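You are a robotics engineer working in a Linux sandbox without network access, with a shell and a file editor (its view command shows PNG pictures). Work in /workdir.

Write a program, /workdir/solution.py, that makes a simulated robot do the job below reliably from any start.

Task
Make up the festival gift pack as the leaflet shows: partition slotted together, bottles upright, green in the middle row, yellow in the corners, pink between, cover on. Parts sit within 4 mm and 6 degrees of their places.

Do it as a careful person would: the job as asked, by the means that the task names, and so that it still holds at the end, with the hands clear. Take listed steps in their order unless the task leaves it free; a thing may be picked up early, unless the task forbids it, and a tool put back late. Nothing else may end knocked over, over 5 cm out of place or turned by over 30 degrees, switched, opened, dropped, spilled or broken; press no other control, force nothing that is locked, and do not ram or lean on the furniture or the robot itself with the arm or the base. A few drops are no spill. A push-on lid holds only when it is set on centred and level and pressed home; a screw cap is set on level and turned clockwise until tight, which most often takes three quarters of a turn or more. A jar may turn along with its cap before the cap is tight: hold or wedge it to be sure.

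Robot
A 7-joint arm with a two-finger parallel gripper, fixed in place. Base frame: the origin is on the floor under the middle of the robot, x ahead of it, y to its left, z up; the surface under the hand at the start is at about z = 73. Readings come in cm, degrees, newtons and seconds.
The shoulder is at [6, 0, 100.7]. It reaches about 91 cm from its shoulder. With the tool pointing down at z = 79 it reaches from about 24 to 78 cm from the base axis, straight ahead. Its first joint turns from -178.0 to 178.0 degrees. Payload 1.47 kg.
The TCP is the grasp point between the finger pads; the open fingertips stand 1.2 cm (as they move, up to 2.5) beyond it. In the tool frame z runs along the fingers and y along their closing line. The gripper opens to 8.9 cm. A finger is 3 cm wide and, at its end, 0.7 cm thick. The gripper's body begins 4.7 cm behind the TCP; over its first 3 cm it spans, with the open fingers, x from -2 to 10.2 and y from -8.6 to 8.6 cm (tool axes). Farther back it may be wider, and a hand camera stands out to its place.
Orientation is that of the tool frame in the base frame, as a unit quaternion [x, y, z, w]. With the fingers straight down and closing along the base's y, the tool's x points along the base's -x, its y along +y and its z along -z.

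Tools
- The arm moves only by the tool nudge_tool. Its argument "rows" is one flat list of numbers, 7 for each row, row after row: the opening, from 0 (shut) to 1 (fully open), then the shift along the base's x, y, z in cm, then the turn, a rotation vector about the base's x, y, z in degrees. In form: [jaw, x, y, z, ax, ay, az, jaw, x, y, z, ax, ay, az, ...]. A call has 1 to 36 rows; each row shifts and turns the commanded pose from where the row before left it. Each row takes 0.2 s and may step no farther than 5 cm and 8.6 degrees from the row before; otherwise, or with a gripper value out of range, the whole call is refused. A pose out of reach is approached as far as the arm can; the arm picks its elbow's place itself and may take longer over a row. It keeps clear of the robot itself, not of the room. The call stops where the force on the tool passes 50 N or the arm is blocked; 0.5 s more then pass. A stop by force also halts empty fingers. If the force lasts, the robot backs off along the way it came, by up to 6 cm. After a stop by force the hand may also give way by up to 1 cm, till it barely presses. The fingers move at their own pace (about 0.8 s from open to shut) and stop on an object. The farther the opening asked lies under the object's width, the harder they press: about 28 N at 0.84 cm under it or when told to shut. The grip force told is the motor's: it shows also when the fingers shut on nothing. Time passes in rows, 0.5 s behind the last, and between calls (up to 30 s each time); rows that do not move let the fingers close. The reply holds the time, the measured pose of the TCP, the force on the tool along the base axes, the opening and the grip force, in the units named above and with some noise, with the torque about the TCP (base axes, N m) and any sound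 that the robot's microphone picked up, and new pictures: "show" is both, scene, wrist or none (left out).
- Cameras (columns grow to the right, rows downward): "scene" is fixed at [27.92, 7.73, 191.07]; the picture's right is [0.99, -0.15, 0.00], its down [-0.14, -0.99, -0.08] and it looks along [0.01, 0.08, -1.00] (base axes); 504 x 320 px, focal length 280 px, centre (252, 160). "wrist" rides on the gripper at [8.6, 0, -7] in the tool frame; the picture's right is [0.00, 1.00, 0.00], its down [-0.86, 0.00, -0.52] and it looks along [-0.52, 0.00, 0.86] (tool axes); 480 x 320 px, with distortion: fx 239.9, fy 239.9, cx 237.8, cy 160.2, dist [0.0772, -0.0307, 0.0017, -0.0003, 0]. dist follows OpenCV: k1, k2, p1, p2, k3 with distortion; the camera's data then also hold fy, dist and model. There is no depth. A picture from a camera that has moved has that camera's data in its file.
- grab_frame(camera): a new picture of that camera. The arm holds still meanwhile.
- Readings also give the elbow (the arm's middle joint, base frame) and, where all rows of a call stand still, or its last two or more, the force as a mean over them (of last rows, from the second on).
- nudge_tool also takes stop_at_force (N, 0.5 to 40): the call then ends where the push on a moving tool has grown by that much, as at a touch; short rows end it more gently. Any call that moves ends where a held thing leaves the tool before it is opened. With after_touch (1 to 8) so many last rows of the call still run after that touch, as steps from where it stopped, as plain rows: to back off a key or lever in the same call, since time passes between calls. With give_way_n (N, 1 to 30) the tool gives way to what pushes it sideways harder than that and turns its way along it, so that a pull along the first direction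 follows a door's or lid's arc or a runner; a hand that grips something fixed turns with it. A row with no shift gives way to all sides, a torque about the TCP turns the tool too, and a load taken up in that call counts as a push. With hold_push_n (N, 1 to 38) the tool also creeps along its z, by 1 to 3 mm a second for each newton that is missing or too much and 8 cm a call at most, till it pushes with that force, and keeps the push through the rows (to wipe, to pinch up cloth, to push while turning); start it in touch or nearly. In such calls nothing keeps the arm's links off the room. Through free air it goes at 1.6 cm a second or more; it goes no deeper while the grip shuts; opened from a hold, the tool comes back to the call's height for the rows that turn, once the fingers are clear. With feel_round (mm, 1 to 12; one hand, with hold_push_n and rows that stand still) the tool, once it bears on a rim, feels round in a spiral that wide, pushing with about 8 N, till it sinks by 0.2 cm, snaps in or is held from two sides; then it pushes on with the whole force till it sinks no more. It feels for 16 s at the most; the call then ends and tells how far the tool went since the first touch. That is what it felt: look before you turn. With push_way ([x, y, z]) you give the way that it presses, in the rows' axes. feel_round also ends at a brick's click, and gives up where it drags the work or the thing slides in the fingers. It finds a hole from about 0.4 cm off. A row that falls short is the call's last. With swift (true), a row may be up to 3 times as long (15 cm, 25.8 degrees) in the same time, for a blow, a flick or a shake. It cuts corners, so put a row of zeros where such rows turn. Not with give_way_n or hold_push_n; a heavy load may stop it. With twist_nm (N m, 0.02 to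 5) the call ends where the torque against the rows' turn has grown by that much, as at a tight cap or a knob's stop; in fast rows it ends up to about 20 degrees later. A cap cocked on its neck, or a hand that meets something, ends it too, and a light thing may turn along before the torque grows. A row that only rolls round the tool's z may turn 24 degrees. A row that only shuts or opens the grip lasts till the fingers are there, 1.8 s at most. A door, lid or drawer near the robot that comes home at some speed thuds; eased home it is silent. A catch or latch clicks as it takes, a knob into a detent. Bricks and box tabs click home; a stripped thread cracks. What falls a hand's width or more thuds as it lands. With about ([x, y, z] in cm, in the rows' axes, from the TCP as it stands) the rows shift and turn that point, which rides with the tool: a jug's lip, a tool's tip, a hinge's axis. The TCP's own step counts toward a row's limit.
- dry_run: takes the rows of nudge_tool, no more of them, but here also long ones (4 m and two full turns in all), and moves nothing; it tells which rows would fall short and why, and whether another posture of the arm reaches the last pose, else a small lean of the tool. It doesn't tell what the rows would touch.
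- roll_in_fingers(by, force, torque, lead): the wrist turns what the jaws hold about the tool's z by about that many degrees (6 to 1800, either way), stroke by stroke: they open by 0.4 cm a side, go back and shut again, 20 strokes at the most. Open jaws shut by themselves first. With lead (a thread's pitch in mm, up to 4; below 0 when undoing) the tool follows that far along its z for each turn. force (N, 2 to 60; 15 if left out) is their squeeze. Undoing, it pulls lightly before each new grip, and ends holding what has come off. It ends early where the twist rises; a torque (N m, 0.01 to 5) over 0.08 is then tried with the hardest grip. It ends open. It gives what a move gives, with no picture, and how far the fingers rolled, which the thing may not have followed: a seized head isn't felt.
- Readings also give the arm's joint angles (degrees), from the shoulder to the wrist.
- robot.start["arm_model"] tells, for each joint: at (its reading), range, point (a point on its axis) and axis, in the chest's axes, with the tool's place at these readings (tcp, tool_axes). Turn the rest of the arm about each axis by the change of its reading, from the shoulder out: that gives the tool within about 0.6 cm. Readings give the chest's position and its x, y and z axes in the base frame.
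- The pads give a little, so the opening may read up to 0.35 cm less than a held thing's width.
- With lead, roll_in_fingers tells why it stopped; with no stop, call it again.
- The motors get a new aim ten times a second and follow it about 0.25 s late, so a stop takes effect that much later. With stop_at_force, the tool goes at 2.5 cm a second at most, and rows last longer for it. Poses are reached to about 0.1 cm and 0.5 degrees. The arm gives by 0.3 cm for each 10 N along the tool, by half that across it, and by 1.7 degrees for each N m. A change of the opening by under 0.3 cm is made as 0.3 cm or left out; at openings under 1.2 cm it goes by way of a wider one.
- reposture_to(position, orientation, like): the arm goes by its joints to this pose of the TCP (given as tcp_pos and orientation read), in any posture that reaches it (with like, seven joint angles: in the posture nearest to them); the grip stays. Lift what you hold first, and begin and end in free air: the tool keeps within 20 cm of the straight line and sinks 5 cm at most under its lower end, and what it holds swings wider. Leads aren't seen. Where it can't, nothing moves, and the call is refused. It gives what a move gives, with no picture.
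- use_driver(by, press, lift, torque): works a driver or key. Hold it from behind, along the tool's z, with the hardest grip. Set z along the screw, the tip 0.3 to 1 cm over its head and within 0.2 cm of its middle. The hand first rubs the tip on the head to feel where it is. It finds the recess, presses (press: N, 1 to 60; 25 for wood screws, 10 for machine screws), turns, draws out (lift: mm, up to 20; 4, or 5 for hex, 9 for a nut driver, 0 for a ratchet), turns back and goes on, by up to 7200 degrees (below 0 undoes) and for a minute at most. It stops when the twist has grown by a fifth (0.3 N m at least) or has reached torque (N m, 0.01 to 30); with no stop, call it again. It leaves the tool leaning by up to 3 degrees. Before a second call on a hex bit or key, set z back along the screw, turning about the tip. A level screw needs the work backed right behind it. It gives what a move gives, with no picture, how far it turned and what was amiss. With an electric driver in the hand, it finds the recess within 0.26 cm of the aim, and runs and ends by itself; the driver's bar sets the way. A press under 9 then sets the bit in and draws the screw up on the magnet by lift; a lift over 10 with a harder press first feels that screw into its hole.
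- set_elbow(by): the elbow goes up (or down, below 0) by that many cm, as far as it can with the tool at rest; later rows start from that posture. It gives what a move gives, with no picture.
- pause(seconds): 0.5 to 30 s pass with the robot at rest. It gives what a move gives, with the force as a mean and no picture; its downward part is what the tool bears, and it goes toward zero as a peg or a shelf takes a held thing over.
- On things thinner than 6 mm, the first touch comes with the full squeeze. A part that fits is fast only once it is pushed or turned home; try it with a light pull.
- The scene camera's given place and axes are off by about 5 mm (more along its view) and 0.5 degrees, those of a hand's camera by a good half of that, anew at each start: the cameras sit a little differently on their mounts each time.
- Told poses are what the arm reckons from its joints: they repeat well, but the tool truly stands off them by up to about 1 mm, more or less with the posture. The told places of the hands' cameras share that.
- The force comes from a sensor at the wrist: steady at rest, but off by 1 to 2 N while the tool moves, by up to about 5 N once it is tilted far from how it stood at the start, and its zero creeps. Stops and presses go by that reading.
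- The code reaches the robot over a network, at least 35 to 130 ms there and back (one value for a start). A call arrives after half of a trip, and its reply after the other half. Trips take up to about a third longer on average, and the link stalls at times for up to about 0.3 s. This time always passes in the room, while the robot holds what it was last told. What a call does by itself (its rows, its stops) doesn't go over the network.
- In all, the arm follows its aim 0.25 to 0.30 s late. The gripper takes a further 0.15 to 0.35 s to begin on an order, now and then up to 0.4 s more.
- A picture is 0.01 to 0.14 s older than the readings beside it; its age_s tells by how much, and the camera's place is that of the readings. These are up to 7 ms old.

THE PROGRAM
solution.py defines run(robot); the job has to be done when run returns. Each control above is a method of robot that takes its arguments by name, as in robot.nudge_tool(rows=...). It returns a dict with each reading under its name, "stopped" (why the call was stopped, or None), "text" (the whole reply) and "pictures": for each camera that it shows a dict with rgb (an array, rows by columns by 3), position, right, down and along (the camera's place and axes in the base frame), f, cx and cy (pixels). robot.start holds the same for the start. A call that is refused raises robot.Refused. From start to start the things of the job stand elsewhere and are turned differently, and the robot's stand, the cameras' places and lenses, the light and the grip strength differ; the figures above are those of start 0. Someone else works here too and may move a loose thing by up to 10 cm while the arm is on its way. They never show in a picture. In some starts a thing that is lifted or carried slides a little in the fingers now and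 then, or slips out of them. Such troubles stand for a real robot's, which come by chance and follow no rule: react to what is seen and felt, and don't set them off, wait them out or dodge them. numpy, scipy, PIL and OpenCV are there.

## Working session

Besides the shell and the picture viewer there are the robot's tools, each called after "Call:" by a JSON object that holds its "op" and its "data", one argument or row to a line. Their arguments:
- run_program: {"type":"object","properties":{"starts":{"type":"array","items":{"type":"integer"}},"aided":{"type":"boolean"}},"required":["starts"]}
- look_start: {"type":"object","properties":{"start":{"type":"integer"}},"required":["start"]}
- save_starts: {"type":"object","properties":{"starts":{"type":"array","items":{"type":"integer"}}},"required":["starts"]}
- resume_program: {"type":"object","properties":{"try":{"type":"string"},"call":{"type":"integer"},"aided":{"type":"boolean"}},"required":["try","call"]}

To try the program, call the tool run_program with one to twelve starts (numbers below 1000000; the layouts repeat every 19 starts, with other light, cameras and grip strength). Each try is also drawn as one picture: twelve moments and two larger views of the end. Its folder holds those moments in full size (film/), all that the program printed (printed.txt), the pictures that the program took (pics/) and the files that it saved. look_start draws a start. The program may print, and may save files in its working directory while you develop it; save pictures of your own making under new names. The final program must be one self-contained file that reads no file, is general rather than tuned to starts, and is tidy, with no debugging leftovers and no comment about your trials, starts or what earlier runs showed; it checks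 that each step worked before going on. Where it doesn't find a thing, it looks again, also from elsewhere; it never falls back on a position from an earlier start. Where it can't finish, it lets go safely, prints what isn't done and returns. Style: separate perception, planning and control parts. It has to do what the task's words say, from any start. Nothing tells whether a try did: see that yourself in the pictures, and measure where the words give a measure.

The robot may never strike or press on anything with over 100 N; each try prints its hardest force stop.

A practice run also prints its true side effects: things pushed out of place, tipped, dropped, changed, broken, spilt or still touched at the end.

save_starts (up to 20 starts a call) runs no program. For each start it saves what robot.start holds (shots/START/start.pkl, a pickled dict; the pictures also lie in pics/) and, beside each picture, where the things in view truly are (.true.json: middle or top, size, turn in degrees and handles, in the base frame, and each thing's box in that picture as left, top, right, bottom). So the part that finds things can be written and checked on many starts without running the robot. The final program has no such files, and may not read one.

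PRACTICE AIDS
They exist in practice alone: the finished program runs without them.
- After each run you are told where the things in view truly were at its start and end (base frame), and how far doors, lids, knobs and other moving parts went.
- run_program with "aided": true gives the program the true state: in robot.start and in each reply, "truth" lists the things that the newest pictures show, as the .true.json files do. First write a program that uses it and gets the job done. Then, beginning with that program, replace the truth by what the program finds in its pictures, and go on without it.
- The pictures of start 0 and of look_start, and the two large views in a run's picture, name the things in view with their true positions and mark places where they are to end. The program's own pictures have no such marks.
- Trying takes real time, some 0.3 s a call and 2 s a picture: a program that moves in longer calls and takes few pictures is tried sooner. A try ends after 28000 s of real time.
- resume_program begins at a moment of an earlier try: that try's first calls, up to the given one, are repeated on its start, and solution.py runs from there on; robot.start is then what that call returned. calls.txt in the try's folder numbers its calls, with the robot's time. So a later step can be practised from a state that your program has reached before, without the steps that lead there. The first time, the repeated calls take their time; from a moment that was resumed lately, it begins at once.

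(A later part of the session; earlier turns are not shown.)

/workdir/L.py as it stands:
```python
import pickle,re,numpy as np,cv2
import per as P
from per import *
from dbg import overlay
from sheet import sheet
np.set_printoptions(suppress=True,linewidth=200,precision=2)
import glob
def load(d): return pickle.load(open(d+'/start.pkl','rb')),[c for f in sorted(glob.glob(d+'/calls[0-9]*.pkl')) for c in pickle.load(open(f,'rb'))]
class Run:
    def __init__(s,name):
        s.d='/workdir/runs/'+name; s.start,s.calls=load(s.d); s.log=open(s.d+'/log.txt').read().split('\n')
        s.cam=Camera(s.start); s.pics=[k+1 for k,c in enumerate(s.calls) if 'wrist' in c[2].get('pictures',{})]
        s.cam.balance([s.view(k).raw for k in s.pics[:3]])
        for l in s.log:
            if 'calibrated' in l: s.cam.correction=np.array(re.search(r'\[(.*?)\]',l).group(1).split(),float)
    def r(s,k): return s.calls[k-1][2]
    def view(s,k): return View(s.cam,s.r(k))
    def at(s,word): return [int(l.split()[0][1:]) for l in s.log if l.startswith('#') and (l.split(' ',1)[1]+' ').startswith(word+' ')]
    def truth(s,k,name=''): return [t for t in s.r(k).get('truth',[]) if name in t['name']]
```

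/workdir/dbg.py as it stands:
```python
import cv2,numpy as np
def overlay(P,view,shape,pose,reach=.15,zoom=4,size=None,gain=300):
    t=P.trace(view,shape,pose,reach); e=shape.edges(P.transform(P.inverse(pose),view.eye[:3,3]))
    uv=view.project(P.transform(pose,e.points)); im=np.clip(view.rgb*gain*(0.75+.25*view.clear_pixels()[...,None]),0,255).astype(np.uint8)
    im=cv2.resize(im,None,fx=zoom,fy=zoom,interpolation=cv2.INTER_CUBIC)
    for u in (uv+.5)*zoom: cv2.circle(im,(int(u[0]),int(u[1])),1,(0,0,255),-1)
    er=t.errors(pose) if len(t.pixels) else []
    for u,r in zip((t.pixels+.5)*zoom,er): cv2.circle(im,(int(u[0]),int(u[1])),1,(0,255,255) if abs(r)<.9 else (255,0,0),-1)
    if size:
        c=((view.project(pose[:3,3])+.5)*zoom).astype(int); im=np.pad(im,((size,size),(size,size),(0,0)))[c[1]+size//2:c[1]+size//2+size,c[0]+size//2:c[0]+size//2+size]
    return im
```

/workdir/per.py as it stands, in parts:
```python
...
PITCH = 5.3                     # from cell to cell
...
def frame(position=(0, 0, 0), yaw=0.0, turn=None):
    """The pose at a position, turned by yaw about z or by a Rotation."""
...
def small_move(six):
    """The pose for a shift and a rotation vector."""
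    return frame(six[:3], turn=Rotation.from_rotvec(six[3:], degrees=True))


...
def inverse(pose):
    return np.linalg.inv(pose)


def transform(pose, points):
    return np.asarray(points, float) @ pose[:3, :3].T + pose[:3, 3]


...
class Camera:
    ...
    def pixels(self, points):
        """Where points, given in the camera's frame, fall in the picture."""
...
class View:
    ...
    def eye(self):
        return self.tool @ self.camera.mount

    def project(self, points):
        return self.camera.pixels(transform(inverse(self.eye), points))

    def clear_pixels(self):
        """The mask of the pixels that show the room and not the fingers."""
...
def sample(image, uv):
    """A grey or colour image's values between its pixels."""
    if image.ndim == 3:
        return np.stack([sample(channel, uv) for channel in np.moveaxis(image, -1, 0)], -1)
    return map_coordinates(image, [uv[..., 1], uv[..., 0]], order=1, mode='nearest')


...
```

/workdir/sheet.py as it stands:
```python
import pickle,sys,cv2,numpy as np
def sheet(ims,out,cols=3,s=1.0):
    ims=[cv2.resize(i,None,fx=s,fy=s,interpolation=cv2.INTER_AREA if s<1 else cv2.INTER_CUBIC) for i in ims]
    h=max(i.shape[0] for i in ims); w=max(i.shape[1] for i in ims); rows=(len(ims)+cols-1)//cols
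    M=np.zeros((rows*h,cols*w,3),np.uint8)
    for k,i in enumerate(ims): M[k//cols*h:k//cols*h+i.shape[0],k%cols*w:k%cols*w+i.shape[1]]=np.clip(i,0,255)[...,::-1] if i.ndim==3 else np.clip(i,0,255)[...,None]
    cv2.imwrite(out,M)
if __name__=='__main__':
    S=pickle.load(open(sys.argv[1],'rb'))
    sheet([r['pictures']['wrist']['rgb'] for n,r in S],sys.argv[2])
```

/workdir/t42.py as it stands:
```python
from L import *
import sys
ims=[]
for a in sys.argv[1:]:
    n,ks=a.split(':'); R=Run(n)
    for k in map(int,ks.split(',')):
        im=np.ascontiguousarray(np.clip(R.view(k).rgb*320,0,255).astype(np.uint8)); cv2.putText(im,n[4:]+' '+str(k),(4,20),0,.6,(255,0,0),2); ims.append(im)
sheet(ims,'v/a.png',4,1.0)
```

View /workdir/v/a.png

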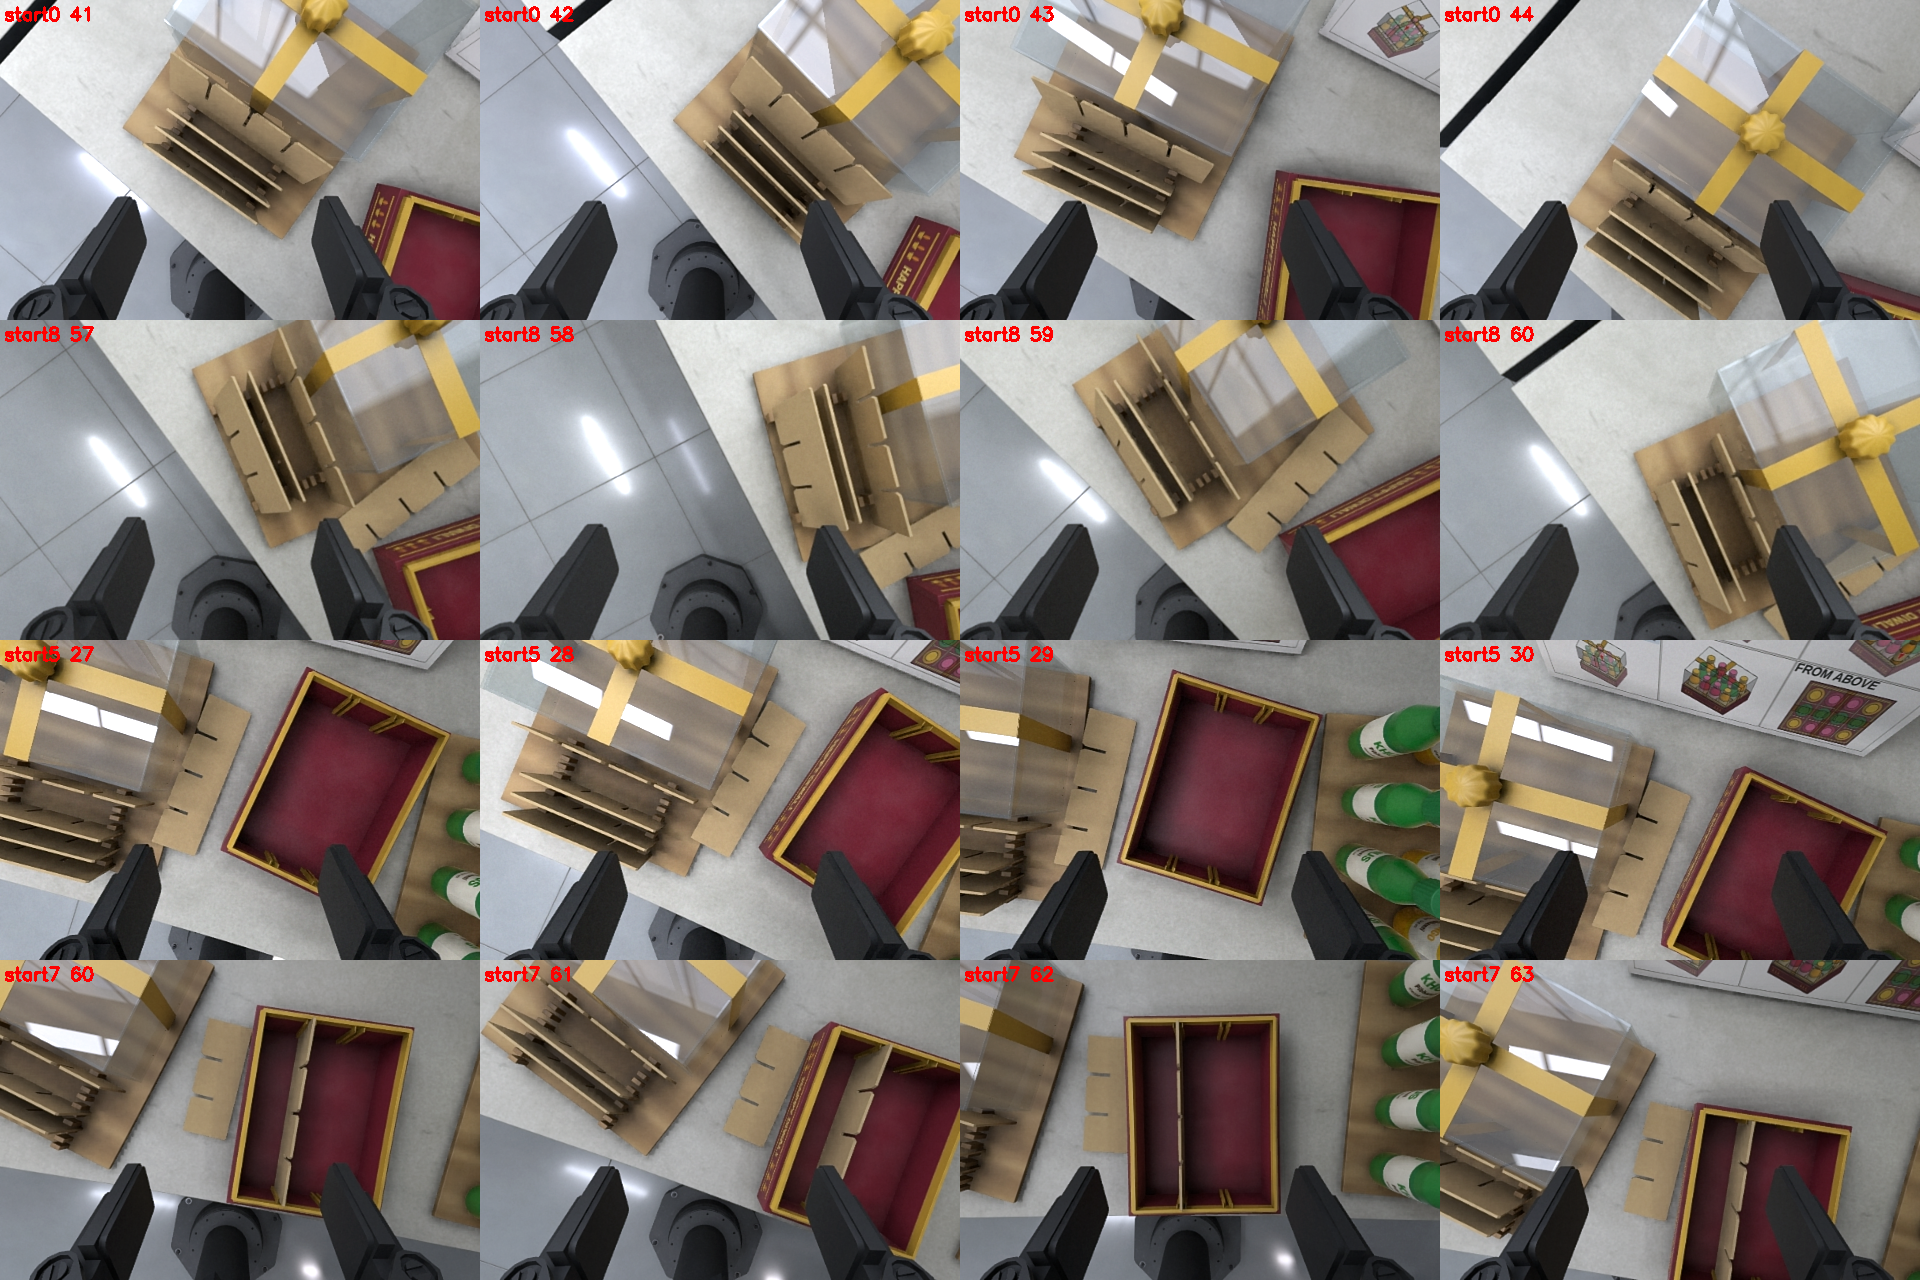

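```bash
cd /workdir && cat > proto.py <<'EOF'
from L import *
import itertools,time,sys
STRIP_LENGTH={'long':20.7,'short':15.4}
STRIP_SLOTS={'long':[(x,-1.5) for x in (-PITCH,0,PITCH)],'short':[(x,-4.5) for x in (-PITCH/2,PITCH/2)]}
def rays(view,uv):
    c=view.camera
    xy=cv2.undistortPoints(((uv-c.centre)/c.focal).reshape(-1,1,2),np.eye(3),c.distortion).reshape(uv.shape)
    return np.concatenate([xy,np.ones_like(xy[...,:1])],-1)@view.eye[:3,:3].T
def tanness(rgb):
    r,g,b=np.moveaxis(rgb+0.01,-1,0)
    return np.clip(1.8-np.hypot((g/r-0.865)/0.04,(b/r-0.67)/0.09),0,1)
class Card:
    def __init__(s,view):
        s.view=view
        im=cv2.GaussianBlur(view.rgb,(0,0),0.7)
        s.tan=tanness(cv2.blur(im,(3,3)))
        s.clear=view.clear_pixels()
        s.log=np.log(im+0.03)
        s.map=np.dstack([s.log,s.tan,s.clear]).astype(np.float32)
        s.to_eye=inverse(view.eye)
    def at(s,points):
        uv=s.view.camera.pixels(transform(s.to_eye,points)).astype(np.float32)
        return np.vstack([cv2.remap(s.map[...,:4],part,None,cv2.INTER_LINEAR) for part in np.array_split(uv,len(uv)//30000+1)]), np.vstack([cv2.remap(s.clear,part,None,cv2.INTER_NEAREST) for part in np.array_split(uv,len(uv)//30000+1)])
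    def segments(s):
        near=cv2.dilate((s.tan>.5).astype(np.uint8),np.ones((5,5),np.uint8))*s.clear
        out=[]
        for ch in (0,2):
            g=np.clip(255+110*s.log[...,ch],0,255).astype(np.uint8)
            e=cv2.createLineSegmentDetector().detect(g)[0].reshape(-1,2,2)
            out.append(e[(np.linalg.norm(e[:,0]-e[:,1],axis=1)>16)&(sample(near,e.mean(1))>0)])
        return rays(s.view,np.vstack(out))
def lines3d(cards,table):
    segs=[c.segments() for c in cards]; out=[]
    for i,j in itertools.permutations(range(len(cards)),2):
        a,b=segs[i],segs[j]; ea,eb=cards[i].view.eye[:3,3],cards[j].view.eye[:3,3]
        n=np.cross(b[:,0],b[:,1]); n/=np.linalg.norm(n,axis=1,keepdims=True)
        t=(n@(eb-ea))[None,:,None]/np.einsum('iek,jk->ije',a,n)
        P=ea+t[...,None]*a[:,None]
        mid=P.mean(2)-eb
        ok=((P[...,2]>table-.5)&(P[...,2]<table+13)).all(2)
        ok&=(np.einsum('ijk,jk->ij',np.cross(b[None,:,0],mid),n)>0)&(np.einsum('ijk,jk->ij',np.cross(mid,b[None,:,1]),n)>0)
        out.append(P[ok])
    P=np.vstack(out); d=P[:,1]-P[:,0]; l=np.linalg.norm(d,axis=1)
    return P[(l<21.5)&(np.abs(d[:,2])<.6*l)]
def probes(kind,m):
    half=STRIP_LENGTH[kind]/2; rows=[]
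    xs=[x for x in np.linspace(-half+.8,half-.8,10) if min(abs(x-s) for s,_ in STRIP_SLOTS[kind])>.6]
    G=[[(x,-m,x,m) for x in xs],[(x,m-6,x,-m-6) for x in xs],
       [(s*(half-m),z,s*(half+m),z) for s in (1,-1) for z in (-1,-2.3,-3.7,-5)],
       [(x+s*(0.25+m),z+dz,x,z+dz) for x,z in STRIP_SLOTS[kind] for s in (1,-1) for dz in (-.9,0,.9)]]
    w=np.hstack([np.full(len(g),k/len(g)) for g,k in zip(G,(.25,.2,.2,.35))]); R=np.vstack(G)
    z=np.zeros(len(R))
    return np.c_[R[:,0],z,R[:,1]],np.c_[R[:,2],z,R[:,3]],w
def scores(cards,kind,poses,m):
    on,off,w=probes(kind,m); out=[]
    for c in cards:
        side=np.sign(np.einsum('nk,nk->n',c.view.eye[:3,3]-poses[:,:3,3],poses[:,:3,1]))
        o=poses[:,:3,3]+0.15*side[:,None]*poses[:,:3,1]
        (a,ka),(b,kb)=(c.at(np.einsum('nij,pj->npi',poses[:,:3,:3],p)+o[:,None]) for p in (on,off))
        tan=a[...,3]*ka*kb
        face=(a[...,:3]*tan[...,None]).sum(1,keepdims=True)/(tan.sum(1)[:,None,None]+1e-3)
        alike=1/(1+((a[...,:3]-face)**2).sum(-1)/0.25**2)
        ev=tan*alike*np.tanh(np.linalg.norm(a[...,:3]-b[...,:3],axis=-1)/0.25)
        out.append(ev@w)
    return np.sort(out,0)[-3:].mean(0)
def samples():
    S=[('020_start0',44,'long',(9.2,56,78)),('020_start0',89,'short',(1.6,46.6,73.6)),('020_start1',30,'long',(27.9,52.8,77.8)),('020_start2',32,'long',(48.1,12.7,76)),
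    ('020_start2',47,'long',(43.5,31.9,78.4)),('020_start2',78,'short',(45.5,-6.7,79.4)),('020_start3',79,'short',(34.7,46.5,80.6)),('020_start4',75,'short',(30.3,44.3,79.9)),
    ('020_start5',30,'long',(30.3,55,73.7)),('020_start5',46,'long',(34.8,54.6,73.6)),('020_start7',63,'short',(33.9,45.4,73.1)),('020_start8',45,'long',(54.7,31.1,73.9)),('020_start8',60,'short',(42.2,47.3,78))]
    for n,k,kind,c in S:
        R=Run(n); yield n,k,kind,np.array(c),[R.view(j) for j in range(k-3,k+1)],R
def line_support(cards,P):
    d=P[:,1]-P[:,0]; d/=np.linalg.norm(d,axis=1,keepdims=True); pts=P[:,:1]+np.linspace(.1,.9,6)[None,:,None]*(P[:,1:]-P[:,:1]); out=[]
    for c in cards:
        n=np.cross(d,P.mean(1)-c.view.eye[:3,3]); n/=np.linalg.norm(n,axis=1,keepdims=True)
        (a,ka),(b,kb)=(c.at(pts+s*.15*n[:,None]) for s in (1,-1))
        out.append(np.tanh(np.linalg.norm(((a-b)[...,:3]).mean(1),axis=-1)/.2)*np.maximum(a[...,3],b[...,3]).mean(1)*(ka*kb).mean(1))
    return np.sort(out,0)[-3:].mean(0)
def guesses(P,kind,table):
    out=[]
    for a,b in P:
        l=np.linalg.norm(b-a); x=(b-a)/l; y=np.cross([0,0,1],x); y/=np.linalg.norm(y)
        base=np.eye(4); base[:3]=np.c_[x,y,np.cross(x,y),(a+b)/2]
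        room=max(0,(STRIP_LENGTH[kind]-l)/2)+.3
        sl=np.tile(np.eye(4),(len(np.arange(-room,room,.35)),1,1)); sl[:,0,3]=np.arange(-room,room,.35)
        for roll in range(-120,121,12):
            for up in (0,6):
                p=base@small_move((0,0,0,roll,0,0))@frame((0,0,up))
                if min(p[2,3],transform(p,(0,0,-6))[2])>table-.5: out.append(p@sl)
    return np.vstack(out)
def polish(cards,kind,pose,rng):
    mid=frame((0,0,-3))
    for m,sp in ((.35,1),(.3,.7),(.25,.5),(.2,.35),(.2,.25),(.15,.15)):
        six=rng.normal(size=(300,6))*sp*np.array([.4,.4,.4,10,2.5,2.5]); six[0]=0
        M=np.tile(np.eye(4),(len(six),1,1)); M[:,:3,:3]=Rotation.from_rotvec(six[:,3:],degrees=True).as_matrix(); M[:,:3,3]=six[:,:3]
        s=scores(cards,kind,pose@mid@M@inverse(mid),m)
        pose=pose@mid@small_move(six[np.argsort(s)[-8:]].mean(0))@inverse(mid)
    return scores(cards,kind,pose[None],.25)[0],pose
def locate(views,kind,table):
    cards=[Card(v) for v in views]; P=lines3d(cards,table); s=line_support(cards,P)*np.linalg.norm(P[:,1]-P[:,0],axis=1)**.5
    keep=[]
    for i in np.argsort(-s):
        d=P[i,1]-P[i,0]
        if not any(np.linalg.norm(np.cross(P[i]-P[j,0],u),axis=1).max()<.45 for j,u in keep): keep.append((i,d/np.linalg.norm(d)))
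        if len(keep)==50: break
    G=guesses(P[[i for i,_ in keep]],kind,table); sc=scores(cards,kind,G,.35); out=[]; rng=np.random.default_rng(0)
    C=G[:,:3,3]-3*G[:,:3,2]
    for _ in range(10):
        i=sc.argmax(); out.append(polish(cards,kind,G[i],rng)); sc[(np.linalg.norm(C-C[i],axis=1)<1.2)&(G[:,:3,2]@G[i,:3,2]>.8)]=-1
    return sorted(out,key=lambda o:-o[0]),len(G)
def draw(v,kind,pose,im,col):
    h=STRIP_LENGTH[kind]/2
    for poly in [[(-h,0,0),(h,0,0),(h,0,-6),(-h,0,-6),(-h,0,0)]]+[[(x,0,z-1.5),(x,0,z+1.5)] for x,z in STRIP_SLOTS[kind]]:
        cv2.polylines(im,[np.rint(v.project(transform(pose,poly))*8).astype(np.int32)],False,col,1,cv2.LINE_AA,3)
if __name__=='__main__':
    ims=[]
    for n,k,kind,c,views,R in samples():
        t=time.time(); out,ng=locate(views,kind,73.0)
        print(n,k,kind,ng,f'{time.time()-t:.1f}s',[(round(float(s),2),round(float(np.linalg.norm(transform(p,(0,0,-3))-c)),1),round(np.degrees(np.arccos(p[2,2])))) for s,p in out[:6]],[t['tilt'] for t in R.truth(k) if np.linalg.norm(t['centre']-c)<.2])
        v=views[0]; im=np.ascontiguousarray(np.clip(v.rgb*320,0,255).astype(np.uint8)); draw(v,kind,out[0][1],im,(0,0,255)); ims.append(im)
    sheet(ims,'v/a.png',4,1.0)
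EOF
python proto.py
```

```text
020_start0 44 long 32756 6.0s [(0.56, 0.3, 25), (0.43, 1.3, 70), (0.42, 1.2, 62), (0.39, 1.9, 103), (0.38, 1.6, 68), (0.38, 2.5, 119)] [29]
020_start0 89 short 5977 2.8s [(0.45, 12.5, 124), (0.41, 5.6, 31), (0.4, 12.7, 103), (0.38, 5.3, 34), (0.34, 8.2, 90), (0.34, 3.3, 59)] [98]
020_start1 30 long 67100 10.0s [(0.88, 0.2, 112), (0.85, 0.1, 114), (0.79, 0.7, 97), (0.7, 1.6, 77), (0.65, 5.4, 111), (0.63, 5.2, 112)] [110]
020_start2 32 long 73985 11.7s [(0.52, 0.3, 14), (0.48, 0.3, 21), (0.43, 5.2, 16), (0.4, 5.3, 14), (0.39, 5.2, 15), (0.37, 0.7, 17)] [11]
020_start2 47 long 30136 5.4s [(0.59, 0.1, 18), (0.45, 5.3, 19), (0.29, 1.9, 117), (0.29, 4.5, 61), (0.29, 4.5, 63), (0.29, 2.8, 99)] [19]
020_start2 78 short 31428 5.1s [(0.31, 28.0, 4), (0.31, 30.0, 75), (0.3, 0.3, 22), (0.29, 28.9, 34), (0.28, 29.4, 54), (0.28, 30.1, 92)] [22]
020_start3 79 short 18845 4.2s [(0.47, 0.5, 8), (0.39, 27.6, 75), (0.32, 2.9, 71), (0.31, 24.8, 74), (0.31, 24.5, 3), (0.3, 2.7, 108)] [7]
020_start4 75 short 27800 4.7s [(0.33, 15.6, 99), (0.33, 14.0, 35), (0.32, 15.1, 73), (0.31, 15.5, 87), (0.31, 12.6, 13), (0.31, 13.7, 40)] [27]
020_start5 30 long 61330 9.5s [(0.6, 0.1, 78), (0.6, 0.1, 80), (0.58, 0.1, 87), (0.52, 0.8, 107), (0.48, 5.3, 79), (0.46, 5.3, 81)] [83]
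020_start5 46 long 55567 8.5s [(0.62, 0.1, 99), (0.61, 0.2, 104), (0.52, 1.4, 116), (0.48, 5.3, 82), (0.48, 4.4, 90), (0.47, 6.8, 76)] [95]
020_start7 63 short 33981 5.2s [(0.69, 0.3, 97), (0.58, 0.4, 75), (0.43, 0.3, 85), (0.38, 0.3, 73), (0.36, 1.9, 119), (0.32, 11.7, 20)] [90]
020_start8 45 long 67726 10.5s [(0.77, 0.3, 98), (0.77, 0.2, 93), (0.77, 0.3, 103), (0.68, 0.7, 115), (0.58, 5.2, 93), (0.57, 5.1, 108)] [97]
020_start8 60 short 8240 3.0s [(0.79, 0.3, 27), (0.78, 0.3, 27), (0.78, 0.4, 27), (0.56, 0.7, 30), (0.5, 1.0, 59), (0.5, 0.9, 59)] [28]
```

```bash
cd /workdir && cp v/a.png v/b.png && python t42.py 020_start0:86,87,88,89 020_start2:75,76,77,78 020_start4:72,73,74,75
```

```text
(no output)
```

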